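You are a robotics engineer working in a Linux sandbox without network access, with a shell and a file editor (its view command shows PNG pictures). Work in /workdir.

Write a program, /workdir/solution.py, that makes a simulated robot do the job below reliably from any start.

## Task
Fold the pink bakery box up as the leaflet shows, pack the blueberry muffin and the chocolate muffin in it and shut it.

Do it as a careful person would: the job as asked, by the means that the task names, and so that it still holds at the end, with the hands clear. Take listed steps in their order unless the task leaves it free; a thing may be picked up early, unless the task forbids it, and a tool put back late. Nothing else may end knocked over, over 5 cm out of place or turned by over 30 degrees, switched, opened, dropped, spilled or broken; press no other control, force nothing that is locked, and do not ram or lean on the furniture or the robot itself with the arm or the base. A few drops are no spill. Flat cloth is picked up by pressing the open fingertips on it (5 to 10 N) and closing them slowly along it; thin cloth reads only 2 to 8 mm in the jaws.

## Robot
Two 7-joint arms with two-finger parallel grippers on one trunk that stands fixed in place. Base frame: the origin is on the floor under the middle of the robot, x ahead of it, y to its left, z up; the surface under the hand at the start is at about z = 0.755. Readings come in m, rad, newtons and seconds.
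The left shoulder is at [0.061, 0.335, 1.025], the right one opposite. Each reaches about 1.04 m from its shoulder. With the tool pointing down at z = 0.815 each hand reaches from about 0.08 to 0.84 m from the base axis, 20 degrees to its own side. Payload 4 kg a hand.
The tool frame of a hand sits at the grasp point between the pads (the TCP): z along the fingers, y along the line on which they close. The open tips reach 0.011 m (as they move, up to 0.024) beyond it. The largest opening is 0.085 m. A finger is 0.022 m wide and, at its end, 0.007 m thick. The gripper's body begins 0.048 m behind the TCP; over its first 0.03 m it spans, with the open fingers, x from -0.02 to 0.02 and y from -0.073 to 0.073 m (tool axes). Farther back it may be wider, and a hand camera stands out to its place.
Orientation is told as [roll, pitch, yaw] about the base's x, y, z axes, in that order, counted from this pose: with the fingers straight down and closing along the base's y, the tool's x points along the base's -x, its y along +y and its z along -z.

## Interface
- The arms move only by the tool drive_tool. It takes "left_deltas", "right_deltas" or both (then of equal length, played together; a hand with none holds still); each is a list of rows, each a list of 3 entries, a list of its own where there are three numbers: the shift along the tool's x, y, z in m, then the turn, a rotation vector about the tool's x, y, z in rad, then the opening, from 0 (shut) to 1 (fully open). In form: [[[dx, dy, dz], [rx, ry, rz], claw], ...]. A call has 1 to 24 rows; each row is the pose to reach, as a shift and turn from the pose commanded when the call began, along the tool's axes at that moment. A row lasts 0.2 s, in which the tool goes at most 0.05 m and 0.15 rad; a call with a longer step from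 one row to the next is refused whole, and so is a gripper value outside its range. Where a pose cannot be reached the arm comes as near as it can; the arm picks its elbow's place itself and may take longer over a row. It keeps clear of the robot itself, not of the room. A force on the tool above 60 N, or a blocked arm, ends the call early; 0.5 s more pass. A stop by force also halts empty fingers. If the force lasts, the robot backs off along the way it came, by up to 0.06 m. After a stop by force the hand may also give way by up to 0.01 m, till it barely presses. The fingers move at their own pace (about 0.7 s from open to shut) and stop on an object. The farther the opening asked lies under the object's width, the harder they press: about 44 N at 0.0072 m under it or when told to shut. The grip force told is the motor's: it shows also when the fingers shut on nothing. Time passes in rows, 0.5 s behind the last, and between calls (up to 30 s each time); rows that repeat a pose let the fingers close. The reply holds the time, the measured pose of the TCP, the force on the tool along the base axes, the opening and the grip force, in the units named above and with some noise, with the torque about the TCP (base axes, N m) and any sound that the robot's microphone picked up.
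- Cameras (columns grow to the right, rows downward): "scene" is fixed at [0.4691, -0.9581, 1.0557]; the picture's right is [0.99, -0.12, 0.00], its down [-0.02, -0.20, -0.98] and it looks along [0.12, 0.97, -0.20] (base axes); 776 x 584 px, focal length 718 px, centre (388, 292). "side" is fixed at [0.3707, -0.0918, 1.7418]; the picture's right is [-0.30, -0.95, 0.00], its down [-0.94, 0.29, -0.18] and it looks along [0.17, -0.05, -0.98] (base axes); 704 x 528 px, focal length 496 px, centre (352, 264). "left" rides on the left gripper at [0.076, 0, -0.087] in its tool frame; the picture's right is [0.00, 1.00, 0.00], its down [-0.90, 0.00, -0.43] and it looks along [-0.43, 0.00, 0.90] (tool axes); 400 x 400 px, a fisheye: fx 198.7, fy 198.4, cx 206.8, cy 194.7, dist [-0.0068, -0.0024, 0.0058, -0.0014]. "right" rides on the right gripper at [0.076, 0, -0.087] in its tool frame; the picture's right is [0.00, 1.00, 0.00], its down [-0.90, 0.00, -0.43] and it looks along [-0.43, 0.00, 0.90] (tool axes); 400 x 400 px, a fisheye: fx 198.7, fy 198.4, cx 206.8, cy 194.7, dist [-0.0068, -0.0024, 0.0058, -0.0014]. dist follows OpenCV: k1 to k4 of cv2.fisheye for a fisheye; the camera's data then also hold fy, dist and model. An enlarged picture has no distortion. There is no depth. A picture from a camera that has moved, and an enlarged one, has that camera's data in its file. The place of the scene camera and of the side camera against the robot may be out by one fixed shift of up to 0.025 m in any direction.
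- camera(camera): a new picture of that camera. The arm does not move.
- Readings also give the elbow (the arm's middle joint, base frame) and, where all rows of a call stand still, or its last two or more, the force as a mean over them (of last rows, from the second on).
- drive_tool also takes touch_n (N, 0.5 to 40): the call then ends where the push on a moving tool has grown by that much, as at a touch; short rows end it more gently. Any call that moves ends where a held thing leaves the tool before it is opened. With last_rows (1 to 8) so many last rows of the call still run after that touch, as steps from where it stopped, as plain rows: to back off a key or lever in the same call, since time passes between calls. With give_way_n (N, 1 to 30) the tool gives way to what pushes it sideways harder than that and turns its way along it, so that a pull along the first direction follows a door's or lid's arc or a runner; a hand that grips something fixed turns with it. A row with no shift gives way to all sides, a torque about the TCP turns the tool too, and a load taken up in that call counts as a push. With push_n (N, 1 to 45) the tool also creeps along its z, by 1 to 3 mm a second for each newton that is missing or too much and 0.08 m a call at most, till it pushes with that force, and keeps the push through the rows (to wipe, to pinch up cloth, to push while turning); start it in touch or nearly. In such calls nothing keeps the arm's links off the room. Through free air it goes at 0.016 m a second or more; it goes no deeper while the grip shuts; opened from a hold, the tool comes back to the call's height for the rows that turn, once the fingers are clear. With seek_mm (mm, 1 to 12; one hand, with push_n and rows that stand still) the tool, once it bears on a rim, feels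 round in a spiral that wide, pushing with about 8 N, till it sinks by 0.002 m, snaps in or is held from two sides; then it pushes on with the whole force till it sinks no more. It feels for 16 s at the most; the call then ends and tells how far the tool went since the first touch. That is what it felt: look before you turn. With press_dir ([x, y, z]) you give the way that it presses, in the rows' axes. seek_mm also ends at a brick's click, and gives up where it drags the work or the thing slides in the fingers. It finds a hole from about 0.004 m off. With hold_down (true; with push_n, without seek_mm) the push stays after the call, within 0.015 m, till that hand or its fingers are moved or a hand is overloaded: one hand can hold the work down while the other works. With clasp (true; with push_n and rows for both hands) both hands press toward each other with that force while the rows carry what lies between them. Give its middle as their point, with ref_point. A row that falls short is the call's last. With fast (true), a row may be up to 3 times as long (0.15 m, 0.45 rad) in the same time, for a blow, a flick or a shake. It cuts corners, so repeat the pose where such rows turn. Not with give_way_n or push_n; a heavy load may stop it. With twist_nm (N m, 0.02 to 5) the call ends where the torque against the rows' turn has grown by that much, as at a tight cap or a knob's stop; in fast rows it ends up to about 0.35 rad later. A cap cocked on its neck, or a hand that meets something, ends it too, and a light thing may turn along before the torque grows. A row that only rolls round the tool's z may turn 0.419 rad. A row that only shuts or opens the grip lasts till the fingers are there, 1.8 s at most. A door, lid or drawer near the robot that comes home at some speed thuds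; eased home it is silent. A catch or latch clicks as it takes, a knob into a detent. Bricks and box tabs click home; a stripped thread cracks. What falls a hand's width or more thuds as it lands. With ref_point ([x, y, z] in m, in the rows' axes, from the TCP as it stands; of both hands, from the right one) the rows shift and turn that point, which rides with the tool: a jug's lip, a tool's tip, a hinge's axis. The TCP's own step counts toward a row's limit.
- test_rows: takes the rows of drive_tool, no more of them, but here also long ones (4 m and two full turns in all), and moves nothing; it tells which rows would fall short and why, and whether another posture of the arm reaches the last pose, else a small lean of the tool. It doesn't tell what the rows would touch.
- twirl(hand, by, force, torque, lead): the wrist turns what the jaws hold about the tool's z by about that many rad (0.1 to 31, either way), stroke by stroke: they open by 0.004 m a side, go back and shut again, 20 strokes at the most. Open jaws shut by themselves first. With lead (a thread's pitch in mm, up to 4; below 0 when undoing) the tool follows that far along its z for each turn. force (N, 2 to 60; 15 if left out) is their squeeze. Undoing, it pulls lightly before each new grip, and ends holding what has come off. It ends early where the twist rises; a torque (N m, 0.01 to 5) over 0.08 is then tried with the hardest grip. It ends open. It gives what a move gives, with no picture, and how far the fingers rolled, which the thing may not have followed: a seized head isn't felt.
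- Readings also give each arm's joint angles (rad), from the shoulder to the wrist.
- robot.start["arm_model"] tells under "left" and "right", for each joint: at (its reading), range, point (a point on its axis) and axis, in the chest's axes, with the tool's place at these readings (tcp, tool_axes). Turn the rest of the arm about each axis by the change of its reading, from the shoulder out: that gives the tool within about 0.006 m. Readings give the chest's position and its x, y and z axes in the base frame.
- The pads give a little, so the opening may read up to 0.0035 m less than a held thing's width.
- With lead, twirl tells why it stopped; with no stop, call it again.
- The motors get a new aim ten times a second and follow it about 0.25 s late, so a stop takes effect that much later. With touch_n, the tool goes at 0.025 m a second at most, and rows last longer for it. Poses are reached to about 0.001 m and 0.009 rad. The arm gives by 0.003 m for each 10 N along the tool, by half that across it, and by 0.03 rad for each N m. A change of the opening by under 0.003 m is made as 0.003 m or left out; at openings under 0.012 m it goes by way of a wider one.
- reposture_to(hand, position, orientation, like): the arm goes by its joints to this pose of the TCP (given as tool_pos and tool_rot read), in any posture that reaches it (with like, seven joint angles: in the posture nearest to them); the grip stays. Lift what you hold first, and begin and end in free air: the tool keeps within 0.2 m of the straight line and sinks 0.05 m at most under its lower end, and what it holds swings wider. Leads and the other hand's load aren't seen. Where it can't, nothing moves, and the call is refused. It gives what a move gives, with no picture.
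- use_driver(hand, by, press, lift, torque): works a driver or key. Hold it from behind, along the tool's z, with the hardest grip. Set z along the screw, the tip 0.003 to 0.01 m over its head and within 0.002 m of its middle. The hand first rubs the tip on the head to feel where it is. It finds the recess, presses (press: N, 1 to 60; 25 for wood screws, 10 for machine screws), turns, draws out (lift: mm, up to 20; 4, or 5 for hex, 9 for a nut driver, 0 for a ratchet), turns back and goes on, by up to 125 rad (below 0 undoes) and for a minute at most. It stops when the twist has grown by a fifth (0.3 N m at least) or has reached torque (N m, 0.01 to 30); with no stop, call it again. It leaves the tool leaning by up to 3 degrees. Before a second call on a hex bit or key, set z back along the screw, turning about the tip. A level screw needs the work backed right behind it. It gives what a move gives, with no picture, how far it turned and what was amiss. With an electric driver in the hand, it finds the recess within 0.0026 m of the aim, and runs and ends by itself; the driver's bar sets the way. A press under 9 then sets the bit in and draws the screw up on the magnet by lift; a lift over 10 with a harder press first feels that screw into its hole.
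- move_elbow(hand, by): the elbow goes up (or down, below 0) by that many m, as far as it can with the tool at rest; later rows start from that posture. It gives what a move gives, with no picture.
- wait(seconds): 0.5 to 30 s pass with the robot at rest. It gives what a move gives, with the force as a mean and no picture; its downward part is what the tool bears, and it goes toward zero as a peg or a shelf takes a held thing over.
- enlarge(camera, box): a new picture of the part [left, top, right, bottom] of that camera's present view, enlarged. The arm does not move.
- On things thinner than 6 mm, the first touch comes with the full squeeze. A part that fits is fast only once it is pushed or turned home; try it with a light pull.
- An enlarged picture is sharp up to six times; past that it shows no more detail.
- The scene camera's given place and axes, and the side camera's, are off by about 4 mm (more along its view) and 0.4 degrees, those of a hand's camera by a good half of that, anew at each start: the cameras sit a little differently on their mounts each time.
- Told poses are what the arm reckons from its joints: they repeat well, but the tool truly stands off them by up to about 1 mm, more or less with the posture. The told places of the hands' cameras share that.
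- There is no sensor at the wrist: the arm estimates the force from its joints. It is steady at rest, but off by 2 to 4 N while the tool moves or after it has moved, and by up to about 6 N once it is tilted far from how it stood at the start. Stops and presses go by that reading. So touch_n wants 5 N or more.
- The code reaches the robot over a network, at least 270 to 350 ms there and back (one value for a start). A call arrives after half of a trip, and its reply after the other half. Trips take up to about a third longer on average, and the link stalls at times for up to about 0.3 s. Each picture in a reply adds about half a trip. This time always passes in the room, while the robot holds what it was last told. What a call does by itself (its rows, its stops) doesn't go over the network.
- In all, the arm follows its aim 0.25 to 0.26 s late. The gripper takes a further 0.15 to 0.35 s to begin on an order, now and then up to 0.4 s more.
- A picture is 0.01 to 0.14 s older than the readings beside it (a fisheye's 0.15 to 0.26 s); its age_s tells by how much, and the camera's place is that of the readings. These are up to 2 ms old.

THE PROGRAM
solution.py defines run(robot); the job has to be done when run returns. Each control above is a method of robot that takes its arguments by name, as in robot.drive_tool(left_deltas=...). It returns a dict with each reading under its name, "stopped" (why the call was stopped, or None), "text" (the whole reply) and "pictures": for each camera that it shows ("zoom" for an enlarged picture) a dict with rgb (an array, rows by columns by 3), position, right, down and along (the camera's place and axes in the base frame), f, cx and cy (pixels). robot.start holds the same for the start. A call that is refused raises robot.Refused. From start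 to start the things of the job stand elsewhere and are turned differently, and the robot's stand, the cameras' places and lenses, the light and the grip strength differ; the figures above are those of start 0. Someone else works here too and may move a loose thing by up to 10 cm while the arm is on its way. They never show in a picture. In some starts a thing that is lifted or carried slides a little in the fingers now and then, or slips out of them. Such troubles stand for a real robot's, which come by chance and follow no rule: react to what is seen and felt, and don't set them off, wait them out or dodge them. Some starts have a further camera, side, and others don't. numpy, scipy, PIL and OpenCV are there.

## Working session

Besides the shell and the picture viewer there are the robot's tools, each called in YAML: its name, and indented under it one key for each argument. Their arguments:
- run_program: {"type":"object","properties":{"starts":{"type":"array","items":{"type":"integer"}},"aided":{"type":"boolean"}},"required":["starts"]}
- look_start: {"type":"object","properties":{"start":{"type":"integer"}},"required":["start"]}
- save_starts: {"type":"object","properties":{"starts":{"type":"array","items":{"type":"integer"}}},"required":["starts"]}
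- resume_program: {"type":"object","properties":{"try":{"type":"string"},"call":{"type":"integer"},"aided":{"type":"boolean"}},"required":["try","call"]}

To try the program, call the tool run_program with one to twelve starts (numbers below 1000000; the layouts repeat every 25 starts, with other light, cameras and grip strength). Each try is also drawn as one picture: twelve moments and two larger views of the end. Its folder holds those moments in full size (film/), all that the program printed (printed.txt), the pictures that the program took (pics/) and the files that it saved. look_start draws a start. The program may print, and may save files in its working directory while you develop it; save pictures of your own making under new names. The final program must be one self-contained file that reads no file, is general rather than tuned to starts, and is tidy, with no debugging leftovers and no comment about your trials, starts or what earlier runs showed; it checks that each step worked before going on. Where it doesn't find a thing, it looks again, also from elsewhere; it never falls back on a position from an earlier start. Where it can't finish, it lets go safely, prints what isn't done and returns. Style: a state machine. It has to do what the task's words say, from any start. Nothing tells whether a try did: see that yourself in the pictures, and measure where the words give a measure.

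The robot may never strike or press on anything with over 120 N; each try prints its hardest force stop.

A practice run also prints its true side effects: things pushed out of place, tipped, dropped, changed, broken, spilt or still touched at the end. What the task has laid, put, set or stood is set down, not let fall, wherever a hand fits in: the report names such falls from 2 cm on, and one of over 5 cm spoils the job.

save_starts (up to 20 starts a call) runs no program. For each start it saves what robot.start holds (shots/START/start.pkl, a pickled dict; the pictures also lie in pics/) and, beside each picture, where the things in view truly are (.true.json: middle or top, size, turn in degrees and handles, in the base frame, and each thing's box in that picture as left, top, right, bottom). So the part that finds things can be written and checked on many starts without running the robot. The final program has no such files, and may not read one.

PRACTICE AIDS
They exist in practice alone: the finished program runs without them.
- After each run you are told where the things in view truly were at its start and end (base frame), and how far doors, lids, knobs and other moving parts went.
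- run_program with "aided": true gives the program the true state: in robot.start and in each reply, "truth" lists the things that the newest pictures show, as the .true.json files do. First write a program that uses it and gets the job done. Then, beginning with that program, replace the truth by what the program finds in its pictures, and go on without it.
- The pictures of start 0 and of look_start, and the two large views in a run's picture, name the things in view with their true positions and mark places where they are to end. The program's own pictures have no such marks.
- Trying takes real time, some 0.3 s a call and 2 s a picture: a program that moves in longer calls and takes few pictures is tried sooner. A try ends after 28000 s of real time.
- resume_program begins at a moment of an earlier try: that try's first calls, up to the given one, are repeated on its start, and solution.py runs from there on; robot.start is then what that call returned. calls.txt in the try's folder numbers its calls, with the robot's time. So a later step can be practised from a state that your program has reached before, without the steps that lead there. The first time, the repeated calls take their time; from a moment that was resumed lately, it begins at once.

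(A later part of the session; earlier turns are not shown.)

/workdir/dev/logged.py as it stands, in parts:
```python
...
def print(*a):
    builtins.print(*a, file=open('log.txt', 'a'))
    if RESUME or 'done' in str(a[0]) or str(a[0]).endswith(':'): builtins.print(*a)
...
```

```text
truly, at the end (base frame, m): pink bakery box middle [0.466, -0.25, 0.756], turned -90.0 degrees; blueberry muffin middle [0.481, -0.277, 0.777], turned 111.0 degrees; pink bakery box inside top [0.47, -0.25, 0.757], turned -90.0 degrees; chocolate muffin middle [0.479, -0.22, 0.777], turned 145.0 degrees; pink bakery box right wall top middle [0.466, -0.324, 0.818], turned to 88.0 degrees (shut 90.0, open 0.0); pink bakery box left wall top middle [0.465, -0.176, 0.818], turned to 86.8 degrees (shut 90.0, open 0.0); pink bakery box right outer wall middle [0.466, -0.326, 0.787], turned to 89.6 degrees (shut 90.0, open 0.0); pink bakery box left outer wall middle [0.465, -0.174, 0.787], turned to 89.6 degrees (shut 90.0, open 0.0); pink bakery box right front ear middle [0.441, -0.324, 0.785], turned to 89.3 degrees (shut 90.0, open 0.0); pink bakery box left front ear middle [0.44, -0.177, 0.785], turned to 89.3 degrees (shut 90.0, open 0.0); pink bakery box right inner wall middle [0.466, -0.321, 0.788], turned to 91.3 degrees (shut 90.0, open 0.0); pink bakery box right lid wing middle [0.467, -0.315, 0.793], turned to 96.6 degrees (shut 90.0, open 0.0); pink bakery box left inner wall middle [0.465, -0.179, 0.788], turned to 92.5 degrees (shut 90.0, open 0.0); pink bakery box left lid wing middle [0.466, -0.185, 0.793], turned to 96.2 degrees (shut 90.0, open 0.0); pink bakery box right back ear middle [0.49, -0.324, 0.785], turned to 89.4 degrees (shut 90.0, open 0.0); pink bakery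 box left back ear middle [0.489, -0.176, 0.785], turned to 89.4 degrees (shut 90.0, open 0.0)
truly, parts that move: pink bakery box right outer wall turns from 90 (shut) to 0 (open) degrees: -0 at the start, -0 to 90.4 on the way, 89.6 at the end; pink bakery box right wall top turns from 90 (shut) to 0 (open) degrees: 0 at the start, 0 to 88 on the way, 88 at the end; pink bakery box right front ear turns from 90 (shut) to 0 (open) degrees: -0 at the start, -34.3 to 156.5 on the way, 89.3 at the end; pink bakery box right inner wall turns from 90 (shut) to 0 (open) degrees: 0 at the start, 0 to 106 on the way, 91.3 at the end; pink bakery box right back ear turns from 90 (shut) to 0 (open) degrees: -0 at the start, -20.1 to 152.6 on the way, 89.4 at the end; pink bakery box front wall turns from 90 (shut) to 0 (open) degrees: -0 at the start, -0 to 151.9 on the way, 89.2 at the end; pink bakery box back wall turns from 90 (shut) to 0 (open) degrees: 0.1 at the start, 0 to 146.7 on the way, 91.1 at the end; pink bakery box left front ear turns from 90 (shut) to 0 (open) degrees: -0 at the start, -34.3 to 155.6 on the way, 89.3 at the end
done

start 203: the program ran to its end; ended at 539 s after 200 calls; force stops 0; side effects: none; picture: runs/066_start203/film.png
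truly, at the start (base frame, m): pink bakery box middle [0.557, -0.212, 0.756], turned -96.0 degrees; blueberry muffin middle [0.543, 0.16, 0.787], turned 55.0 degrees; pink bakery box inside top [0.561, -0.213, 0.757], turned -96.0 degrees; chocolate muffin middle [0.625, 0.103, 0.787], turned 95.0 degrees; pink bakery box right front ear middle [0.475, -0.296, 0.756], turned to -0.0 degrees (shut 90.0, open 0.0); pink bakery box front wall middle [0.483, -0.205, 0.756], turned to 0.0 degrees (shut 90.0, open 0.0); pink bakery box right outer wall middle [0.545, -0.319, 0.756], turned to -0.0 degrees (shut 90.0, open 0.0); pink bakery box right wall top middle [0.542, -0.352, 0.756], turned to -0.0 degrees (shut 90.0, open 0.0); pink bakery box right inner wall middle [0.538, -0.384, 0.756], turned to -0.0 degrees (shut 90.0, open 0.0); pink bakery box right back ear middle [0.619, -0.312, 0.756], turned to 0.0 degrees (shut 90.0, open 0.0); muffin board middle [0.584, 0.132, 0.761], turned -125.0 degrees; pink bakery box left front ear middle [0.494, -0.113, 0.756], turned to -0.0 degrees (shut 90.0, open 0.0); pink bakery box back wall middle [0.631, -0.22, 0.756], turned to -0.0 degrees (shut 90.0, open 0.0); pink bakery box left outer wall middle [0.568, -0.106, 0.756], turned to -0.0 degrees (shut 90.0, open 0.0); pink bakery box left inner wall middle [0.575, -0.04, 0.756], turned to -0.0 degrees (shut 90.0, open 0.0); pink bakery box left wall top middle [0.571, -0.073, 0.756], turned to -0.0 degrees (shut 90.0, open 0.0)
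truly, at the end (base frame, m): pink bakery box middle [0.464, -0.229, 0.756], turned -88.0 degrees; blueberry muffin middle [0.478, -0.203, 0.777], turned -15.0 degrees; pink bakery box inside top [0.468, -0.228, 0.757], turned -88.0 degrees; chocolate muffin middle [0.479, -0.257, 0.777], turned 29.0 degrees; pink bakery box left wall top middle [0.461, -0.155, 0.818], turned to 87.0 degrees (shut 90.0, open 0.0); pink bakery box right wall top middle [0.467, -0.302, 0.818], turned to 87.9 degrees (shut 90.0, open 0.0); pink bakery box left outer wall middle [0.461, -0.153, 0.787], turned to 89.6 degrees (shut 90.0, open 0.0); pink bakery box right outer wall middle [0.467, -0.304, 0.787], turned to 89.6 degrees (shut 90.0, open 0.0); pink bakery box right front ear middle [0.442, -0.303, 0.785], turned to 89.3 degrees (shut 90.0, open 0.0); pink bakery box left front ear middle [0.436, -0.156, 0.785], turned to 89.4 degrees (shut 90.0, open 0.0); pink bakery box left inner wall middle [0.461, -0.158, 0.788], turned to 92.4 degrees (shut 90.0, open 0.0); pink bakery box left lid wing middle [0.463, -0.164, 0.793], turned to 96.4 degrees (shut 90.0, open 0.0); pink bakery box right inner wall middle [0.467, -0.299, 0.788], turned to 91.4 degrees (shut 90.0, open 0.0); pink bakery box right lid wing middle [0.468, -0.293, 0.794], turned to 98.6 degrees (shut 90.0, open 0.0); pink bakery box left back ear middle [0.485, -0.154, 0.785], turned to 89.4 degrees (shut 90.0, open 0.0); pink bakery box right back ear middle [0.491, -0.301, 0.785], turned to 89.4 degrees (shut 90.0, open 0.0)
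truly, parts that move: pink bakery box right front ear turns from 90 (shut) to 0 (open) degrees: -0 at the start, -27.7 to 154.7 on the way, 89.3 at the end; pink bakery box front wall turns from 90 (shut) to 0 (open) degrees: 0 at the start, 0 to 150.3 on the way, 89.3 at the end; pink bakery box right outer wall turns from 90 (shut) to 0 (open) degrees: -0 at the start, -0 to 90.4 on the way, 89.6 at the end; pink bakery box right wall top turns from 90 (shut) to 0 (open) degrees: -0 at the start, -0 to 87.9 on the way, 87.9 at the end; pink bakery box right inner wall turns from 90 (shut) to 0 (open) degrees: -0 at the start, -0 to 106.7 on the way, 91.4 at the end; pink bakery box right back ear turns from 90 (shut) to 0 (open) degrees: 0 at the start, -18.3 to 153.4 on the way, 89.4 at the end; pink bakery box left front ear turns from 90 (shut) to 0 (open) degrees: -0 at the start, -27.7 to 154.8 on the way, 89.4 at the end; pink bakery box back wall turns from 90 (shut) to 0 (open) degrees: -0 at the start, -0 to 146 on the way, 91.2 at the end
done

start 204: the program ran to its end; ended at 542 s after 193 calls; force stops 0; side effects: none; picture: runs/066_start204/film.png
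truly, at the start (base frame, m): pink bakery box middle [0.472, -0.221, 0.756], turned -149.0 degrees; blueberry muffin middle [0.47, 0.112, 0.787], turned 81.0 degrees; pink bakery box inside top [0.474, -0.224, 0.757], turned -149.0 degrees; chocolate muffin middle [0.569, 0.097, 0.787], turned 121.0 degrees; muffin board middle [0.52, 0.104, 0.761], turned -99.0 degrees; pink bakery box right back ear middle [0.429, -0.33, 0.756], turned to 0.0 degrees (shut 90.0, open 0.0); pink bakery box back wall middle [0.51, -0.285, 0.756], turned to -0.0 degrees (shut 90.0, open 0.0); pink bakery box right outer wall middle [0.379, -0.275, 0.756], turned to -0.0 degrees (shut 90.0, open 0.0); pink bakery box right lid wing middle [0.469, -0.394, 0.756], turned to 0.0 degrees (shut 90.0, open 0.0); pink bakery box lid middle [0.547, -0.348, 0.756], turned to -0.0 degrees (shut 90.0, open 0.0); pink bakery box right wall top middle [0.351, -0.292, 0.756], turned to -0.0 degrees (shut 90.0, open 0.0); pink bakery box right inner wall middle [0.323, -0.309, 0.756], turned to -0.0 degrees (shut 90.0, open 0.0); pink bakery box right front ear middle [0.355, -0.205, 0.756], turned to -0.0 degrees (shut 90.0, open 0.0); pink bakery box front wall middle [0.434, -0.157, 0.756], turned to 0.0 degrees (shut 90.0, open 0.0); pink bakery box left back ear middle [0.588, -0.237, 0.756], turned to 0.0 degrees (shut 90.0, open 0.0); pink bakery box left outer wall middle [0.564, -0.167, 0.756], turned to -0.0 degrees (shut 90.0, open 0.0)
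truly, at the end (base frame, m): pink bakery box middle [0.412, -0.23, 0.756], turned -88.0 degrees; blueberry muffin middle [0.428, -0.258, 0.777], turned 21.0 degrees; pink bakery box inside top [0.416, -0.23, 0.757], turned -88.0 degrees; chocolate muffin middle [0.426, -0.199, 0.777], turned 56.0 degrees; pink bakery box left wall top middle [0.41, -0.157, 0.818], turned to 87.4 degrees (shut 90.0, open 0.0); pink bakery box right wall top middle [0.414, -0.304, 0.818], turned to 88.1 degrees (shut 90.0, open 0.0); pink bakery box left outer wall middle [0.41, -0.154, 0.787], turned to 89.6 degrees (shut 90.0, open 0.0); pink bakery box right outer wall middle [0.414, -0.306, 0.787], turned to 89.6 degrees (shut 90.0, open 0.0); pink bakery box right front ear middle [0.389, -0.305, 0.785], turned to 89.3 degrees (shut 90.0, open 0.0); pink bakery box left front ear middle [0.385, -0.158, 0.785], turned to 89.3 degrees (shut 90.0, open 0.0); pink bakery box left inner wall middle [0.41, -0.16, 0.788], turned to 91.9 degrees (shut 90.0, open 0.0); pink bakery box left lid wing middle [0.411, -0.165, 0.793], turned to 95.3 degrees (shut 90.0, open 0.0); pink bakery box right inner wall middle [0.414, -0.301, 0.788], turned to 91.2 degrees (shut 90.0, open 0.0); pink bakery box right lid wing middle [0.415, -0.296, 0.793], turned to 95.8 degrees (shut 90.0, open 0.0); pink bakery box left back ear middle [0.434, -0.156, 0.785], turned to 89.4 degrees (shut 90.0, open 0.0); pink bakery box right back ear middle [0.438, -0.303, 0.785], turned to 89.4 degrees (shut 90.0, open 0.0)
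truly, parts that move: pink bakery box right back ear turns from 90 (shut) to 0 (open) degrees: 0 at the start, -20 to 152.7 on the way, 89.4 at the end; pink bakery box back wall turns from 90 (shut) to 0 (open) degrees: -0 at the start, -0 to 146.6 on the way, 90.8 at the end; pink bakery box right outer wall turns from 90 (shut) to 0 (open) degrees: -0 at the start, -0 to 90.4 on the way, 89.6 at the end; pink bakery box right lid wing turns from 90 (shut) to 0 (open) degrees: 0 at the start, -0.3 to 162.5 on the way, 95.8 at the end; pink bakery box lid turns from 90 (shut) to 0 (open) degrees: -0 at the start, -2.3 to 91.5 on the way, 91.5 at the end; pink bakery box right wall top turns from 90 (shut) to 0 (open) degrees: -0 at the start, -0 to 88.2 on the way, 88.1 at the end; pink bakery box right inner wall turns from 90 (shut) to 0 (open) degrees: -0 at the start, -0 to 104.8 on the way, 91.2 at the end; pink bakery box right front ear turns from 90 (shut) to 0 (open) degrees: -0 at the start, -33.3 to 154.7 on the way, 89.3 at the end
done

start 205: the program ran to its end; ended at 545 s after 199 calls; force stops 0; side effects: none; picture: runs/066_start205/film.png
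truly, at the start (base frame, m): pink bakery box middle [0.549, -0.154, 0.756], turned -65.0 degrees; blueberry muffin middle [0.592, 0.144, 0.787], turned 159.0 degrees; pink bakery box inside top [0.552, -0.153, 0.757], turned -65.0 degrees; chocolate muffin middle [0.627, 0.238, 0.787], turned -161.0 degrees; pink bakery box front wall middle [0.482, -0.186, 0.756], turned to 0.0 degrees (shut 90.0, open 0.0); pink bakery box right front ear middle [0.522, -0.268, 0.756], turned to -0.0 degrees (shut 90.0, open 0.0); pink bakery box right outer wall middle [0.594, -0.251, 0.756], turned to -0.0 degrees (shut 90.0, open 0.0); pink bakery box left front ear middle [0.444, -0.102, 0.756], turned to -0.0 degrees (shut 90.0, open 0.0); pink bakery box right wall top middle [0.608, -0.281, 0.756], turned to -0.0 degrees (shut 90.0, open 0.0); pink bakery box back wall middle [0.616, -0.123, 0.756], turned to -0.0 degrees (shut 90.0, open 0.0); pink bakery box right back ear middle [0.653, -0.207, 0.756], turned to 0.0 degrees (shut 90.0, open 0.0); pink bakery box left outer wall middle [0.503, -0.057, 0.756], turned to -0.0 degrees (shut 90.0, open 0.0); pink bakery box right inner wall middle [0.622, -0.311, 0.756], turned to -0.0 degrees (shut 90.0, open 0.0); muffin board middle [0.61, 0.191, 0.761], turned -21.0 degrees; pink bakery box left wall top middle [0.489, -0.027, 0.756], turned to -0.0 degrees (shut 90.0, open 0.0); pink bakery box left back ear middle [0.575, -0.04, 0.756], turned to 0.0 degrees (shut 90.0, open 0.0)
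truly, at the end (base frame, m): pink bakery box middle [0.461, -0.19, 0.756], turned -87.0 degrees; blueberry muffin middle [0.477, -0.215, 0.777], turned 92.0 degrees; pink bakery box inside top [0.465, -0.19, 0.757], turned -87.0 degrees; chocolate muffin middle [0.475, -0.159, 0.777], turned 117.0 degrees; pink bakery box left wall top middle [0.458, -0.116, 0.818], turned to 86.9 degrees (shut 90.0, open 0.0); pink bakery box right wall top middle [0.465, -0.263, 0.818], turned to 88.4 degrees (shut 90.0, open 0.0); pink bakery box left outer wall middle [0.458, -0.114, 0.787], turned to 89.6 degrees (shut 90.0, open 0.0); pink bakery box right outer wall middle [0.465, -0.266, 0.787], turned to 89.6 degrees (shut 90.0, open 0.0); pink bakery box left front ear middle [0.433, -0.117, 0.785], turned to 89.3 degrees (shut 90.0, open 0.0); pink bakery box right front ear middle [0.439, -0.264, 0.785], turned to 89.4 degrees (shut 90.0, open 0.0); pink bakery box left inner wall middle [0.458, -0.119, 0.788], turned to 92.4 degrees (shut 90.0, open 0.0); pink bakery box left lid wing middle [0.459, -0.125, 0.793], turned to 96.4 degrees (shut 90.0, open 0.0); pink bakery box right inner wall middle [0.464, -0.261, 0.788], turned to 91.0 degrees (shut 90.0, open 0.0); pink bakery box right lid wing middle [0.465, -0.255, 0.793], turned to 96.5 degrees (shut 90.0, open 0.0); pink bakery box left back ear middle [0.482, -0.115, 0.785], turned to 89.4 degrees (shut 90.0, open 0.0); pink bakery box right back ear middle [0.489, -0.262, 0.785], turned to 89.4 degrees (shut 90.0, open 0.0)
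truly, parts that move: pink bakery box front wall turns from 90 (shut) to 0 (open) degrees: 0 at the start, 0 to 151.4 on the way, 89.2 at the end; pink bakery box right front ear turns from 90 (shut) to 0 (open) degrees: -0 at the start, -32.3 to 155.5 on the way, 89.4 at the end; pink bakery box right outer wall turns from 90 (shut) to 0 (open) degrees: -0 at the start, -0 to 90.4 on the way, 89.6 at the end; pink bakery box left front ear turns from 90 (shut) to 0 (open) degrees: -0 at the start, -32.3 to 153.8 on the way, 89.3 at the end; pink bakery box right wall top turns from 90 (shut) to 0 (open) degrees: -0 at the start, -0 to 88.4 on the way, 88.4 at the end; pink bakery box back wall turns from 90 (shut) to 0 (open) degrees: -0 at the start, -0 to 146 on the way, 91.2 at the end; pink bakery box right back ear turns from 90 (shut) to 0 (open) degrees: 0 at the start, -18.3 to 151.8 on the way, 89.4 at the end; pink bakery box left outer wall turns from 90 (shut) to 0 (open) degrees: -0 at the start, -0 to 90.4 on the way, 89.6 at the end
done

start 206: the program ran to its end; ended at 534 s after 194 calls; force stops 0; side effects: none; picture: runs/066_start206/film.png
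truly, at the start (base frame, m): pink bakery box middle [0.509, -0.109, 0.756], turned -111.0 degrees; blueberry muffin middle [0.686, 0.186, 0.787], turned -102.0 degrees; pink bakery box inside top [0.513, -0.111, 0.757], turned -111.0 degrees; chocolate muffin middle [0.588, 0.206, 0.787], turned -62.0 degrees; pink bakery box right front ear middle [0.408, -0.169, 0.756], turned to -0.0 degrees (shut 90.0, open 0.0); pink bakery box front wall middle [0.44, -0.082, 0.756], turned to 0.0 degrees (shut 90.0, open 0.0); pink bakery box right outer wall middle [0.471, -0.209, 0.756], turned to -0.0 degrees (shut 90.0, open 0.0); pink bakery box right wall top middle [0.459, -0.24, 0.756], turned to -0.0 degrees (shut 90.0, open 0.0); muffin board middle [0.637, 0.196, 0.761], turned 78.0 degrees; pink bakery box right back ear middle [0.544, -0.221, 0.756], turned to 0.0 degrees (shut 90.0, open 0.0); pink bakery box right inner wall middle [0.447, -0.27, 0.756], turned to -0.0 degrees (shut 90.0, open 0.0); pink bakery box back wall middle [0.579, -0.136, 0.756], turned to -0.0 degrees (shut 90.0, open 0.0); pink bakery box left front ear middle [0.475, 0.003, 0.756], turned to -0.0 degrees (shut 90.0, open 0.0); pink bakery box left outer wall middle [0.548, -0.01, 0.756], turned to -0.0 degrees (shut 90.0, open 0.0); pink bakery box left back ear middle [0.61, -0.05, 0.756], turned to 0.0 degrees (shut 90.0, open 0.0); pink bakery box left wall top middle [0.56, 0.021, 0.756], turned to -0.0 degrees (shut 90.0, open 0.0)
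truly, at the end (base frame, m): pink bakery box middle [0.465, -0.188, 0.756], turned -88.0 degrees; blueberry muffin middle [0.48, -0.158, 0.777], turned -176.0 degrees; chocolate muffin middle [0.482, -0.216, 0.777], turned -135.0 degrees; pink bakery box right wall top middle [0.467, -0.262, 0.818], turned to 88.5 degrees (shut 90.0, open 0.0); pink bakery box left wall top middle [0.463, -0.114, 0.818], turned to 88.0 degrees (shut 90.0, open 0.0); pink bakery box right outer wall middle [0.467, -0.264, 0.787], turned to 89.6 degrees (shut 90.0, open 0.0); pink bakery box left outer wall middle [0.463, -0.112, 0.787], turned to 89.6 degrees (shut 90.0, open 0.0); pink bakery box right front ear middle [0.442, -0.262, 0.785], turned to 89.4 degrees (shut 90.0, open 0.0); pink bakery box left front ear middle [0.438, -0.115, 0.785], turned to 89.4 degrees (shut 90.0, open 0.0); pink bakery box right inner wall middle [0.467, -0.259, 0.788], turned to 90.8 degrees (shut 90.0, open 0.0); pink bakery box right lid wing middle [0.468, -0.253, 0.793], turned to 95.8 degrees (shut 90.0, open 0.0); pink bakery box left inner wall middle [0.464, -0.117, 0.788], turned to 91.3 degrees (shut 90.0, open 0.0); pink bakery box left lid wing middle [0.465, -0.123, 0.793], turned to 95.9 degrees (shut 90.0, open 0.0); pink bakery box left back ear middle [0.488, -0.114, 0.785], turned to 89.4 degrees (shut 90.0, open 0.0); pink bakery box right back ear middle [0.491, -0.261, 0.785], turned to 89.4 degrees (shut 90.0, open 0.0); pink bakery box lid middle [0.465, -0.188, 0.816], turned to 91.5 degrees (shut 90.0, open 0.0)
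truly, parts that move: pink bakery box right front ear turns from 90 (shut) to 0 (open) degrees: -0 at the start, -37.9 to 153.6 on the way, 89.4 at the end; pink bakery box front wall turns from 90 (shut) to 0 (open) degrees: 0 at the start, 0 to 152.6 on the way, 89.2 at the end; pink bakery box right outer wall turns from 90 (shut) to 0 (open) degrees: -0 at the start, -0 to 90.4 on the way, 89.6 at the end; pink bakery box right wall top turns from 90 (shut) to 0 (open) degrees: -0 at the start, -0 to 88.5 on the way, 88.5 at the end; pink bakery box right back ear turns from 90 (shut) to 0 (open) degrees: 0 at the start, -18.2 to 154.6 on the way, 89.4 at the end; pink bakery box right inner wall turns from 90 (shut) to 0 (open) degrees: -0 at the start, -0 to 107.5 on the way, 90.8 at the end; pink bakery box back wall turns from 90 (shut) to 0 (open) degrees: -0 at the start, -0 to 146 on the way, 91.2 at the end; pink bakery box left front ear turns from 90 (shut) to 0 (open) degrees: -0 at the start, -37.9 to 154.8 on the way, 89.4 at the end
done

start 207: the program ran to its end; ended at 533 s after 198 calls; force stops 0; side effects: none; picture: runs/066_start207/film.png
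truly, at the start (base frame, m): pink bakery box middle [0.645, -0.171, 0.756], turned -67.0 degrees; blueberry muffin middle [0.643, 0.113, 0.787], turned 103.0 degrees; pink bakery box inside top [0.649, -0.169, 0.757], turned -67.0 degrees; chocolate muffin middle [0.74, 0.135, 0.787], turned 143.0 degrees; pink bakery box front wall middle [0.577, -0.199, 0.756], turned to 0.0 degrees (shut 90.0, open 0.0); muffin board middle [0.692, 0.124, 0.761], turned -77.0 degrees; pink bakery box right front ear middle [0.614, -0.284, 0.756], turned to -0.0 degrees (shut 90.0, open 0.0); pink bakery box left front ear middle [0.543, -0.114, 0.756], turned to -0.0 degrees (shut 90.0, open 0.0); pink bakery box left inner wall middle [0.578, -0.011, 0.756], turned to -0.0 degrees (shut 90.0, open 0.0); pink bakery box right outer wall middle [0.686, -0.27, 0.756], turned to -0.0 degrees (shut 90.0, open 0.0); pink bakery box left wall top middle [0.591, -0.041, 0.756], turned to -0.0 degrees (shut 90.0, open 0.0); pink bakery box left outer wall middle [0.604, -0.072, 0.756], turned to -0.0 degrees (shut 90.0, open 0.0); pink bakery box right wall top middle [0.699, -0.3, 0.756], turned to -0.0 degrees (shut 90.0, open 0.0); pink bakery box right inner wall middle [0.712, -0.33, 0.756], turned to -0.0 degrees (shut 90.0, open 0.0); pink bakery box back wall middle [0.714, -0.142, 0.756], turned to -0.0 degrees (shut 90.0, open 0.0); pink bakery box right back ear middle [0.747, -0.228, 0.756], turned to 0.0 degrees (shut 90.0, open 0.0)
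truly, at the end (base frame, m): pink bakery box middle [0.558, -0.173, 0.756], turned -87.0 degrees; blueberry muffin middle [0.574, -0.199, 0.777], turned 41.0 degrees; pink bakery box inside top [0.562, -0.172, 0.757], turned -87.0 degrees; chocolate muffin middle [0.571, -0.141, 0.777], turned 72.0 degrees; pink bakery box left wall top middle [0.554, -0.099, 0.818], turned to 87.8 degrees (shut 90.0, open 0.0); pink bakery box right wall top middle [0.562, -0.246, 0.818], turned to 88.2 degrees (shut 90.0, open 0.0); pink bakery box left outer wall middle [0.554, -0.097, 0.787], turned to 89.6 degrees (shut 90.0, open 0.0); pink bakery box left front ear middle [0.529, -0.1, 0.785], turned to 89.3 degrees (shut 90.0, open 0.0); pink bakery box left inner wall middle [0.554, -0.102, 0.788], turned to 91.6 degrees (shut 90.0, open 0.0); pink bakery box left lid wing middle [0.555, -0.107, 0.793], turned to 95.7 degrees (shut 90.0, open 0.0); pink bakery box right front ear middle [0.537, -0.247, 0.785], turned to 89.3 degrees (shut 90.0, open 0.0); pink bakery box right outer wall middle [0.562, -0.248, 0.787], turned to 89.6 degrees (shut 90.0, open 0.0); pink bakery box left back ear middle [0.578, -0.098, 0.785], turned to 89.4 degrees (shut 90.0, open 0.0); pink bakery box right inner wall middle [0.562, -0.243, 0.788], turned to 91.1 degrees (shut 90.0, open 0.0); pink bakery box right lid wing middle [0.562, -0.237, 0.793], turned to 97.1 degrees (shut 90.0, open 0.0); pink bakery box right back ear middle [0.586, -0.245, 0.785], turned to 89.4 degrees (shut 90.0, open 0.0)
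truly, parts that move: pink bakery box front wall turns from 90 (shut) to 0 (open) degrees: 0 at the start, 0 to 149.2 on the way, 89.2 at the end; pink bakery box right front ear turns from 90 (shut) to 0 (open) degrees: -0 at the start, -27.7 to 154.3 on the way, 89.3 at the end; pink bakery box left front ear turns from 90 (shut) to 0 (open) degrees: -0 at the start, -27.7 to 151.7 on the way, 89.3 at the end; pink bakery box left inner wall turns from 90 (shut) to 0 (open) degrees: -0 at the start, -0 to 107.2 on the way, 91.6 at the end; pink bakery box right outer wall turns from 90 (shut) to 0 (open) degrees: -0 at the start, -0 to 90.4 on the way, 89.6 at the end; pink bakery box left wall top turns from 90 (shut) to 0 (open) degrees: -0 at the start, -0 to 88.4 on the way, 87.8 at the end; pink bakery box left outer wall turns from 90 (shut) to 0 (open) degrees: -0 at the start, -0 to 90.4 on the way, 89.6 at the end; pink bakery box right wall top turns from 90 (shut) to 0 (open) degrees: -0 at the start, -0 to 88.2 on the way, 88.2 at the end
done

start 208: the program ran to its end; ended at 550 s after 199 calls; force stops 0; side effects: none; picture: runs/066_start208/film.png
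truly, at the start (base frame, m): pink bakery box middle [0.499, -0.185, 0.756], turned -68.0 degrees; blueberry muffin middle [0.564, 0.231, 0.787], turned 43.0 degrees; pink bakery box inside top [0.503, -0.184, 0.757], turned -68.0 degrees; chocolate muffin middle [0.633, 0.158, 0.787], turned 83.0 degrees; pink bakery box right front ear middle [0.466, -0.298, 0.756], turned to -0.0 degrees (shut 90.0, open 0.0); pink bakery box right outer wall middle [0.539, -0.284, 0.756], turned to -0.0 degrees (shut 90.0, open 0.0); pink bakery box front wall middle [0.43, -0.213, 0.756], turned to 0.0 degrees (shut 90.0, open 0.0); pink bakery box right wall top middle [0.551, -0.315, 0.756], turned to -0.0 degrees (shut 90.0, open 0.0); pink bakery box left inner wall middle [0.435, -0.025, 0.756], turned to -0.0 degrees (shut 90.0, open 0.0); pink bakery box right inner wall middle [0.564, -0.346, 0.756], turned to -0.0 degrees (shut 90.0, open 0.0); pink bakery box right back ear middle [0.601, -0.244, 0.756], turned to 0.0 degrees (shut 90.0, open 0.0); muffin board middle [0.599, 0.194, 0.761], turned -137.0 degrees; pink bakery box left wall top middle [0.447, -0.055, 0.756], turned to -0.0 degrees (shut 90.0, open 0.0); pink bakery box back wall middle [0.568, -0.157, 0.756], turned to -0.0 degrees (shut 90.0, open 0.0); pink bakery box left front ear middle [0.397, -0.127, 0.756], turned to -0.0 degrees (shut 90.0, open 0.0); pink bakery box left outer wall middle [0.459, -0.086, 0.756], turned to -0.0 degrees (shut 90.0, open 0.0)
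truly, at the end (base frame, m): pink bakery box middle [0.416, -0.189, 0.756], turned -90.0 degrees; blueberry muffin middle [0.431, -0.158, 0.777], turned -36.0 degrees; pink bakery box inside top [0.42, -0.189, 0.757], turned -90.0 degrees; chocolate muffin middle [0.431, -0.216, 0.777], turned 10.0 degrees; pink bakery box right wall top middle [0.416, -0.262, 0.818], turned to 88.4 degrees (shut 90.0, open 0.0); pink bakery box left wall top middle [0.416, -0.115, 0.818], turned to 88.3 degrees (shut 90.0, open 0.0); pink bakery box right outer wall middle [0.416, -0.265, 0.787], turned to 89.6 degrees (shut 90.0, open 0.0); pink bakery box left outer wall middle [0.416, -0.113, 0.787], turned to 89.6 degrees (shut 90.0, open 0.0); pink bakery box right front ear middle [0.39, -0.262, 0.785], turned to 89.3 degrees (shut 90.0, open 0.0); pink bakery box left front ear middle [0.391, -0.115, 0.785], turned to 89.3 degrees (shut 90.0, open 0.0); pink bakery box right inner wall middle [0.416, -0.26, 0.788], turned to 90.9 degrees (shut 90.0, open 0.0); pink bakery box left lid wing middle [0.417, -0.123, 0.793], turned to 93.7 degrees (shut 90.0, open 0.0); pink bakery box right lid wing middle [0.417, -0.253, 0.794], turned to 99.0 degrees (shut 90.0, open 0.0); pink bakery box left inner wall middle [0.416, -0.118, 0.788], turned to 91.0 degrees (shut 90.0, open 0.0); pink bakery box right back ear middle [0.44, -0.262, 0.785], turned to 89.4 degrees (shut 90.0, open 0.0); pink bakery box left back ear middle [0.44, -0.115, 0.785], turned to 89.4 degrees (shut 90.0, open 0.0)
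truly, parts that move: pink bakery box right front ear turns from 90 (shut) to 0 (open) degrees: -0 at the start, -35.8 to 153.5 on the way, 89.3 at the end; pink bakery box right outer wall turns from 90 (shut) to 0 (open) degrees: -0 at the start, -0 to 90.4 on the way, 89.6 at the end; pink bakery box front wall turns from 90 (shut) to 0 (open) degrees: 0 at the start, 0 to 152.2 on the way, 89.2 at the end; pink bakery box right wall top turns from 90 (shut) to 0 (open) degrees: -0 at the start, -0 to 88.4 on the way, 88.4 at the end; pink bakery box left inner wall turns from 90 (shut) to 0 (open) degrees: -0 at the start, -0 to 106.7 on the way, 91 at the end; pink bakery box right inner wall turns from 90 (shut) to 0 (open) degrees: -0 at the start, -0 to 105.8 on the way, 90.9 at the end; pink bakery box right back ear turns from 90 (shut) to 0 (open) degrees: 0 at the start, -17.2 to 153 on the way, 89.4 at the end; pink bakery box left wall top turns from 90 (shut) to 0 (open) degrees: -0 at the start, -0 to 88.9 on the way, 88.3 at the end
done

start 209: the program ran to its end; ended at 548 s after 198 calls; force stops 0; side effects: none; picture: runs/066_start209/film.png
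truly, at the start (base frame, m): pink bakery box middle [0.545, -0.127, 0.756], turned -34.0 degrees; blueberry muffin middle [0.633, 0.186, 0.787], turned -67.0 degrees; pink bakery box inside top [0.547, -0.123, 0.757], turned -34.0 degrees; chocolate muffin middle [0.541, 0.148, 0.787], turned -27.0 degrees; pink bakery box front wall middle [0.504, -0.188, 0.756], turned to 0.0 degrees (shut 90.0, open 0.0); pink bakery box right front ear middle [0.582, -0.238, 0.756], turned to -0.0 degrees (shut 90.0, open 0.0); pink bakery box left front ear middle [0.428, -0.136, 0.756], turned to -0.0 degrees (shut 90.0, open 0.0); pink bakery box right outer wall middle [0.634, -0.186, 0.756], turned to -0.0 degrees (shut 90.0, open 0.0); pink bakery box left outer wall middle [0.456, -0.068, 0.756], turned to -0.0 degrees (shut 90.0, open 0.0); pink bakery box back wall middle [0.586, -0.065, 0.756], turned to -0.0 degrees (shut 90.0, open 0.0); pink bakery box right wall top middle [0.662, -0.204, 0.756], turned to -0.0 degrees (shut 90.0, open 0.0); pink bakery box left wall top middle [0.428, -0.049, 0.756], turned to -0.0 degrees (shut 90.0, open 0.0); pink bakery box right back ear middle [0.662, -0.117, 0.756], turned to 0.0 degrees (shut 90.0, open 0.0); pink bakery box left back ear middle [0.508, -0.015, 0.756], turned to 0.0 degrees (shut 90.0, open 0.0); pink bakery box right inner wall middle [0.689, -0.222, 0.756], turned to -0.0 degrees (shut 90.0, open 0.0); pink bakery box left inner wall middle [0.401, -0.031, 0.756], turned to -0.0 degrees (shut 90.0, open 0.0)
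truly, at the end (base frame, m): pink bakery box middle [0.466, -0.187, 0.756], turned -89.0 degrees; blueberry muffin middle [0.481, -0.158, 0.777], turned -140.0 degrees; pink bakery box inside top [0.47, -0.187, 0.757], turned -89.0 degrees; chocolate muffin middle [0.482, -0.215, 0.777], turned -95.0 degrees; pink bakery box left wall top middle [0.464, -0.114, 0.818], turned to 87.7 degrees (shut 90.0, open 0.0); pink bakery box right wall top middle [0.468, -0.261, 0.818], turned to 88.7 degrees (shut 90.0, open 0.0); pink bakery box left outer wall middle [0.464, -0.111, 0.787], turned to 89.6 degrees (shut 90.0, open 0.0); pink bakery box right outer wall middle [0.468, -0.263, 0.787], turned to 89.6 degrees (shut 90.0, open 0.0); pink bakery box right front ear middle [0.443, -0.261, 0.785], turned to 89.3 degrees (shut 90.0, open 0.0); pink bakery box left front ear middle [0.439, -0.114, 0.785], turned to 89.4 degrees (shut 90.0, open 0.0); pink bakery box left inner wall middle [0.464, -0.116, 0.788], turned to 91.6 degrees (shut 90.0, open 0.0); pink bakery box left lid wing middle [0.466, -0.122, 0.793], turned to 95.5 degrees (shut 90.0, open 0.0); pink bakery box right inner wall middle [0.468, -0.258, 0.788], turned to 90.6 degrees (shut 90.0, open 0.0); pink bakery box right lid wing middle [0.469, -0.252, 0.793], turned to 96.3 degrees (shut 90.0, open 0.0); pink bakery box left back ear middle [0.488, -0.113, 0.785], turned to 89.4 degrees (shut 90.0, open 0.0); pink bakery box right back ear middle [0.492, -0.26, 0.785], turned to 89.4 degrees (shut 90.0, open 0.0)
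truly, parts that move: pink bakery box front wall turns from 90 (shut) to 0 (open) degrees: 0 at the start, 0 to 150.9 on the way, 89.2 at the end; pink bakery box right front ear turns from 90 (shut) to 0 (open) degrees: -0 at the start, -29.8 to 152.6 on the way, 89.3 at the end; pink bakery box left front ear turns from 90 (shut) to 0 (open) degrees: -0 at the start, -29.8 to 154.9 on the way, 89.4 at the end; pink bakery box right outer wall turns from 90 (shut) to 0 (open) degrees: -0 at the start, -0 to 90.3 on the way, 89.6 at the end; pink bakery box left outer wall turns from 90 (shut) to 0 (open) degrees: -0 at the start, -0 to 90.4 on the way, 89.6 at the end; pink bakery box back wall turns from 90 (shut) to 0 (open) degrees: -0 at the start, -0 to 145.8 on the way, 91.2 at the end; pink bakery box right wall top turns from 90 (shut) to 0 (open) degrees: -0 at the start, -0 to 88.7 on the way, 88.7 at the end; pink bakery box left wall top turns from 90 (shut) to 0 (open) degrees: -0 at the start, -0 to 89.5 on the way, 87.7 at the end
done

start 210: the program ran to its end; ended at 552 s after 199 calls; force stops 0; side effects: none; picture: runs/066_start210/film.png
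truly, at the start (base frame, m): pink bakery box middle [0.46, -0.143, 0.756], turned -51.0 degrees; blueberry muffin middle [0.472, 0.161, 0.787], turned 116.0 degrees; pink bakery box inside top [0.463, -0.14, 0.757], turned -51.0 degrees; chocolate muffin middle [0.563, 0.205, 0.787], turned 156.0 degrees; muffin board middle [0.518, 0.183, 0.761], turned -64.0 degrees; pink bakery box right outer wall middle [0.527, -0.226, 0.756], turned to -0.0 degrees (shut 90.0, open 0.0); pink bakery box right wall top middle [0.548, -0.252, 0.756], turned to -0.0 degrees (shut 90.0, open 0.0); pink bakery box right back ear middle [0.574, -0.17, 0.756], turned to 0.0 degrees (shut 90.0, open 0.0); pink bakery box right front ear middle [0.461, -0.26, 0.756], turned to -0.0 degrees (shut 90.0, open 0.0); pink bakery box back wall middle [0.519, -0.096, 0.756], turned to -0.0 degrees (shut 90.0, open 0.0); pink bakery box right inner wall middle [0.568, -0.278, 0.756], turned to -0.0 degrees (shut 90.0, open 0.0); pink bakery box front wall middle [0.402, -0.189, 0.756], turned to 0.0 degrees (shut 90.0, open 0.0); pink bakery box right lid wing middle [0.632, -0.121, 0.756], turned to 0.0 degrees (shut 90.0, open 0.0); pink bakery box lid middle [0.576, -0.051, 0.756], turned to -0.0 degrees (shut 90.0, open 0.0); pink bakery box left back ear middle [0.459, -0.026, 0.756], turned to 0.0 degrees (shut 90.0, open 0.0); pink bakery box left outer wall middle [0.393, -0.059, 0.756], turned to -0.0 degrees (shut 90.0, open 0.0)
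truly, at the end (base frame, m): pink bakery box middle [0.413, -0.186, 0.756], turned -89.0 degrees; blueberry muffin middle [0.428, -0.213, 0.777], turned 48.0 degrees; pink bakery box inside top [0.417, -0.186, 0.757], turned -89.0 degrees; chocolate muffin middle [0.428, -0.155, 0.777], turned 80.0 degrees; pink bakery box left wall top middle [0.412, -0.113, 0.818], turned to 87.0 degrees (shut 90.0, open 0.0); pink bakery box right wall top middle [0.414, -0.26, 0.818], turned to 88.6 degrees (shut 90.0, open 0.0); pink bakery box left outer wall middle [0.412, -0.11, 0.787], turned to 89.6 degrees (shut 90.0, open 0.0); pink bakery box right outer wall middle [0.415, -0.262, 0.787], turned to 89.6 degrees (shut 90.0, open 0.0); pink bakery box right front ear middle [0.389, -0.26, 0.785], turned to 89.3 degrees (shut 90.0, open 0.0); pink bakery box left front ear middle [0.387, -0.113, 0.785], turned to 89.3 degrees (shut 90.0, open 0.0); pink bakery box left inner wall middle [0.412, -0.116, 0.788], turned to 92.3 degrees (shut 90.0, open 0.0); pink bakery box right inner wall middle [0.414, -0.257, 0.788], turned to 90.8 degrees (shut 90.0, open 0.0); pink bakery box right lid wing middle [0.415, -0.252, 0.793], turned to 95.5 degrees (shut 90.0, open 0.0); pink bakery box left lid wing middle [0.413, -0.122, 0.793], turned to 96.9 degrees (shut 90.0, open 0.0); pink bakery box left back ear middle [0.436, -0.112, 0.785], turned to 89.4 degrees (shut 90.0, open 0.0); pink bakery box right back ear middle [0.439, -0.26, 0.785], turned to 89.4 degrees (shut 90.0, open 0.0)
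truly, parts that move: pink bakery box right outer wall turns from 90 (shut) to 0 (open) degrees: -0 at the start, -0 to 90.4 on the way, 89.6 at the end; pink bakery box right wall top turns from 90 (shut) to 0 (open) degrees: -0 at the start, -0 to 88.6 on the way, 88.6 at the end; pink bakery box right back ear turns from 90 (shut) to 0 (open) degrees: 0 at the start, -16.8 to 155.2 on the way, 89.4 at the end; pink bakery box right front ear turns from 90 (shut) to 0 (open) degrees: -0 at the start, -32.3 to 153.1 on the way, 89.3 at the end; pink bakery box back wall turns from 90 (shut) to 0 (open) degrees: -0 at the start, -0 to 145.5 on the way, 91.2 at the end; pink bakery box right inner wall turns from 90 (shut) to 0 (open) degrees: -0 at the start, -0 to 106 on the way, 90.8 at the end; pink bakery box front wall turns from 90 (shut) to 0 (open) degrees: 0 at the start, 0 to 151.4 on the way, 89.2 at the end; pink bakery box right lid wing turns from 90 (shut) to 0 (open) degrees: 0 at the start, -0.4 to 162.4 on the way, 95.5 at the end
done

start 211: the program ran to its end; ended at 537 s after 194 calls; force stops 0; side effects: none; picture: runs/066_start211/film.png
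truly, at the start (base frame, m): pink bakery box middle [0.492, -0.184, 0.756], turned -79.0 degrees; blueberry muffin middle [0.472, 0.19, 0.787], turned 81.0 degrees; pink bakery box inside top [0.496, -0.183, 0.757], turned -79.0 degrees; chocolate muffin middle [0.57, 0.174, 0.787], turned 121.0 degrees; muffin board middle [0.521, 0.182, 0.761], turned -99.0 degrees; pink bakery box left inner wall middle [0.459, -0.014, 0.756], turned to -0.0 degrees (shut 90.0, open 0.0); pink bakery box right outer wall middle [0.513, -0.289, 0.756], turned to -0.0 degrees (shut 90.0, open 0.0); pink bakery box right front ear middle [0.439, -0.288, 0.756], turned to -0.0 degrees (shut 90.0, open 0.0); pink bakery box left wall top middle [0.465, -0.046, 0.756], turned to -0.0 degrees (shut 90.0, open 0.0); pink bakery box front wall middle [0.42, -0.198, 0.756], turned to 0.0 degrees (shut 90.0, open 0.0); pink bakery box right wall top middle [0.52, -0.321, 0.756], turned to -0.0 degrees (shut 90.0, open 0.0); pink bakery box right back ear middle [0.581, -0.26, 0.756], turned to 0.0 degrees (shut 90.0, open 0.0); pink bakery box back wall middle [0.566, -0.169, 0.756], turned to -0.0 degrees (shut 90.0, open 0.0); pink bakery box right inner wall middle [0.526, -0.353, 0.756], turned to -0.0 degrees (shut 90.0, open 0.0); pink bakery box left back ear middle [0.546, -0.079, 0.756], turned to 0.0 degrees (shut 90.0, open 0.0); pink bakery box left outer wall middle [0.472, -0.079, 0.756], turned to -0.0 degrees (shut 90.0, open 0.0)
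truly, at the end (base frame, m): pink bakery box middle [0.412, -0.189, 0.756], turned -87.0 degrees; blueberry muffin middle [0.429, -0.219, 0.777], turned 16.0 degrees; pink bakery box inside top [0.416, -0.188, 0.757], turned -87.0 degrees; chocolate muffin middle [0.426, -0.157, 0.777], turned 51.0 degrees; pink bakery box left wall top middle [0.409, -0.115, 0.818], turned to 87.1 degrees (shut 90.0, open 0.0); pink bakery box right wall top middle [0.416, -0.262, 0.818], turned to 90.4 degrees (shut 90.0, open 0.0); pink bakery box left outer wall middle [0.408, -0.113, 0.787], turned to 89.6 degrees (shut 90.0, open 0.0); pink bakery box right outer wall middle [0.416, -0.264, 0.787], turned to 89.6 degrees (shut 90.0, open 0.0); pink bakery box right front ear middle [0.391, -0.263, 0.785], turned to 89.3 degrees (shut 90.0, open 0.0); pink bakery box left front ear middle [0.383, -0.116, 0.785], turned to 89.3 degrees (shut 90.0, open 0.0); pink bakery box left inner wall middle [0.409, -0.118, 0.788], turned to 92.2 degrees (shut 90.0, open 0.0); pink bakery box left lid wing middle [0.41, -0.123, 0.793], turned to 95.6 degrees (shut 90.0, open 0.0); pink bakery box right lid wing middle [0.417, -0.254, 0.793], turned to 95.6 degrees (shut 90.0, open 0.0); pink bakery box right inner wall middle [0.416, -0.259, 0.788], turned to 88.9 degrees (shut 90.0, open 0.0); pink bakery box left back ear middle [0.433, -0.114, 0.785], turned to 89.4 degrees (shut 90.0, open 0.0); pink bakery box right back ear middle [0.44, -0.261, 0.785], turned to 89.4 degrees (shut 90.0, open 0.0)
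truly, parts that move: pink bakery box left inner wall turns from 90 (shut) to 0 (open) degrees: -0 at the start, -0 to 106.3 on the way, 92.2 at the end; pink bakery box right outer wall turns from 90 (shut) to 0 (open) degrees: -0 at the start, -0 to 90.4 on the way, 89.6 at the end; pink bakery box right front ear turns from 90 (shut) to 0 (open) degrees: -0 at the start, -33.2 to 154.5 on the way, 89.3 at the end; pink bakery box left wall top turns from 90 (shut) to 0 (open) degrees: -0 at the start, -0 to 88.9 on the way, 87.1 at the end; pink bakery box front wall turns from 90 (shut) to 0 (open) degrees: 0 at the start, 0 to 151.6 on the way, 89.2 at the end; pink bakery box right wall top turns from 90 (shut) to 0 (open) degrees: -0 at the start, -0 to 90.4 on the way, 90.4 at the end; pink bakery box right back ear turns from 90 (shut) to 0 (open) degrees: 0 at the start, -18.5 to 153 on the way, 89.4 at the end; pink bakery box back wall turns from 90 (shut) to 0 (open) degrees: -0 at the start, -0 to 146.1 on the way, 91.2 at the end
done
```

```bash
cd /workdir && ls runs/066_start200/film runs/066_start200/pics | head -40; cat runs/066_*/printed.txt | sort | uniq -c; grep -ci "slip\|left the tool\|thud" runs/066_*/calls.txt; python3 -c "
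from PIL import Image
print(Image.open('runs/066_start200/film.png').size)"
```

```text
runs/066_start200/film:
00_0s.png
01_44s.png
02_62s.png
03_92s.png
04_119s.png
05_157s.png
06_196s.png
07_257s.png
08_304s.png
09_383s.png
10_448s.png
11_551s.png

runs/066_start200/pics:
000_left.json
000_left.png
000_right.json
000_right.png
000_scene.json
000_scene.png
000_side.json
000_side.png
005_left.json
005_left.png
006_right.json
006_right.png
009_left.json
009_left.png
011_left.json
011_left.png
013_left.json
013_left.png
016_left.json
016_left.png
017_right.json
017_right.png
023_left.json
023_left.png
024_right.json
     12 done
runs/066_start200/calls.txt:0
runs/066_start201/calls.txt:0
runs/066_start202/calls.txt:0
runs/066_start203/calls.txt:0
runs/066_start204/calls.txt:0
runs/066_start205/calls.txt:0
runs/066_start206/calls.txt:0
runs/066_start207/calls.txt:0
runs/066_start208/calls.txt:0
runs/066_start209/calls.txt:0
runs/066_start210/calls.txt:0
runs/066_start211/calls.txt:0
(1280, 1000)
```

View /workdir/runs/066_start202/film.png

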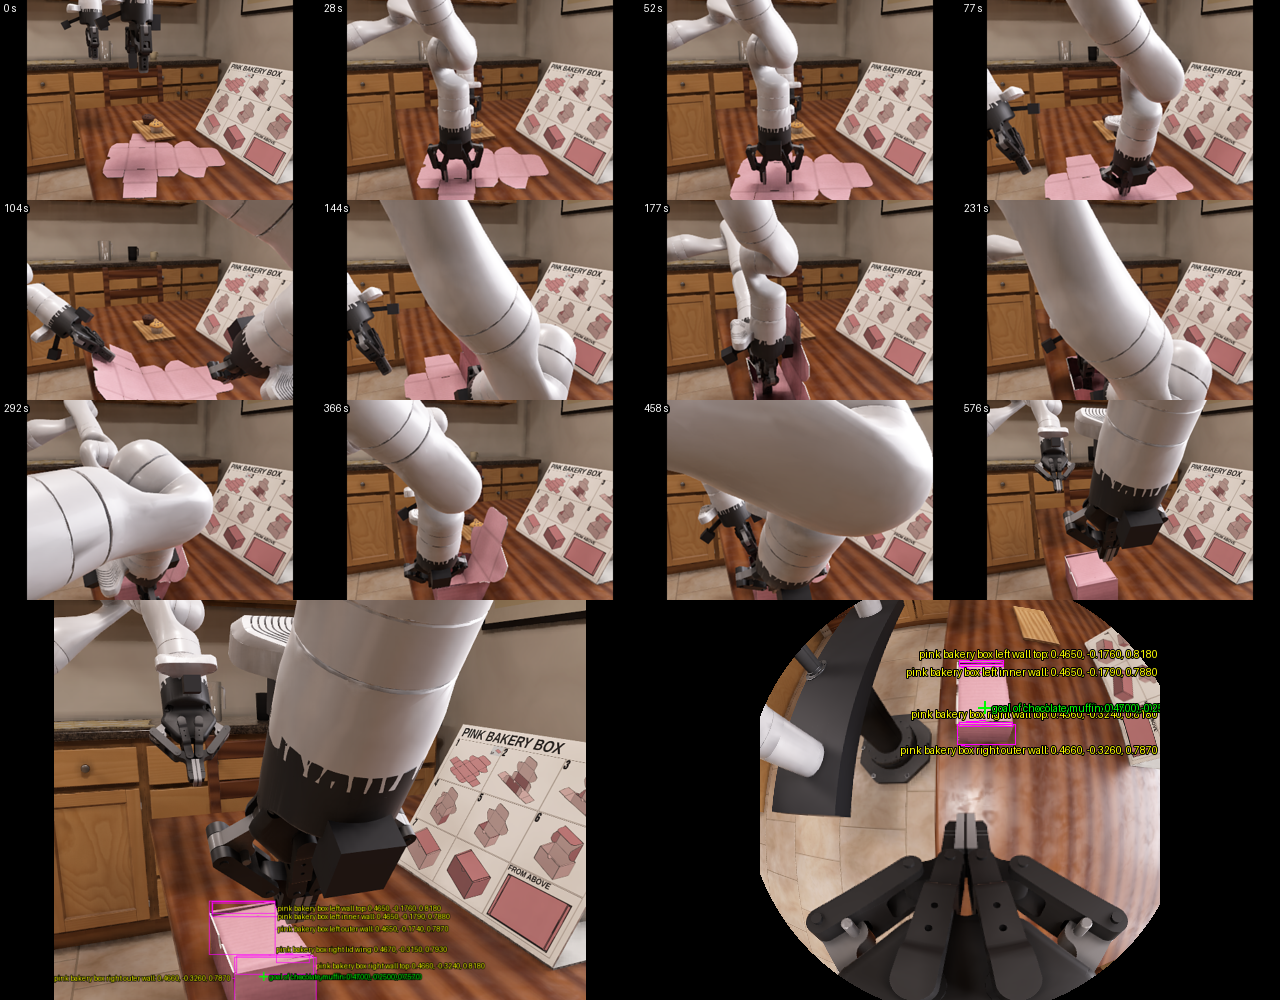

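```bash
cd /workdir && cat > dev/ends.py <<'EOF'
import sys, glob, os, re
from PIL import Image, ImageDraw
run = sys.argv[1]
dirs = sorted(glob.glob(f'runs/{run}_start*'))
cols = 4; rows = (len(dirs) + cols - 1) // cols
im = Image.new('RGB', (cols * 400, rows * 300))
for i, d in enumerate(dirs):
    p = sorted(glob.glob(d + '/pics/*_left.png'))[-1]
    t = Image.open(p).convert('RGB').crop((90, 20, 330, 200)).resize((400, 300), Image.LANCZOS)
    ImageDraw.Draw(t).text((4, 4), d[-8:] + ' ' + os.path.basename(p), fill='yellow')
    im.paste(t, (i % cols * 400, i // cols * 300))
im.save(f'pics/ends_{run}.png')
im = Image.new('RGB', (cols * 400, rows * 300))
for i, d in enumerate(dirs):
    names = sorted(os.path.basename(p) for p in glob.glob(d + '/pics/*.png'))
    lefts = [n for n in names if 'left' in n and '%03d_right.png' % (int(n[:3]) + 1) not in names and int(n[:3]) > 0]
    p = d + '/pics/' + lefts[-1]
    t = Image.open(p).convert('RGB').crop((60, 60, 360, 285)).resize((400, 300), Image.LANCZOS)
    ImageDraw.Draw(t).text((4, 4), d[-8:] + ' ' + os.path.basename(p), fill='yellow')
    im.paste(t, (i % cols * 400, i // cols * 300))
im.save(f'pics/packed_{run}.png')
EOF
python3 dev/ends.py 066
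```

```text
(no output)
```

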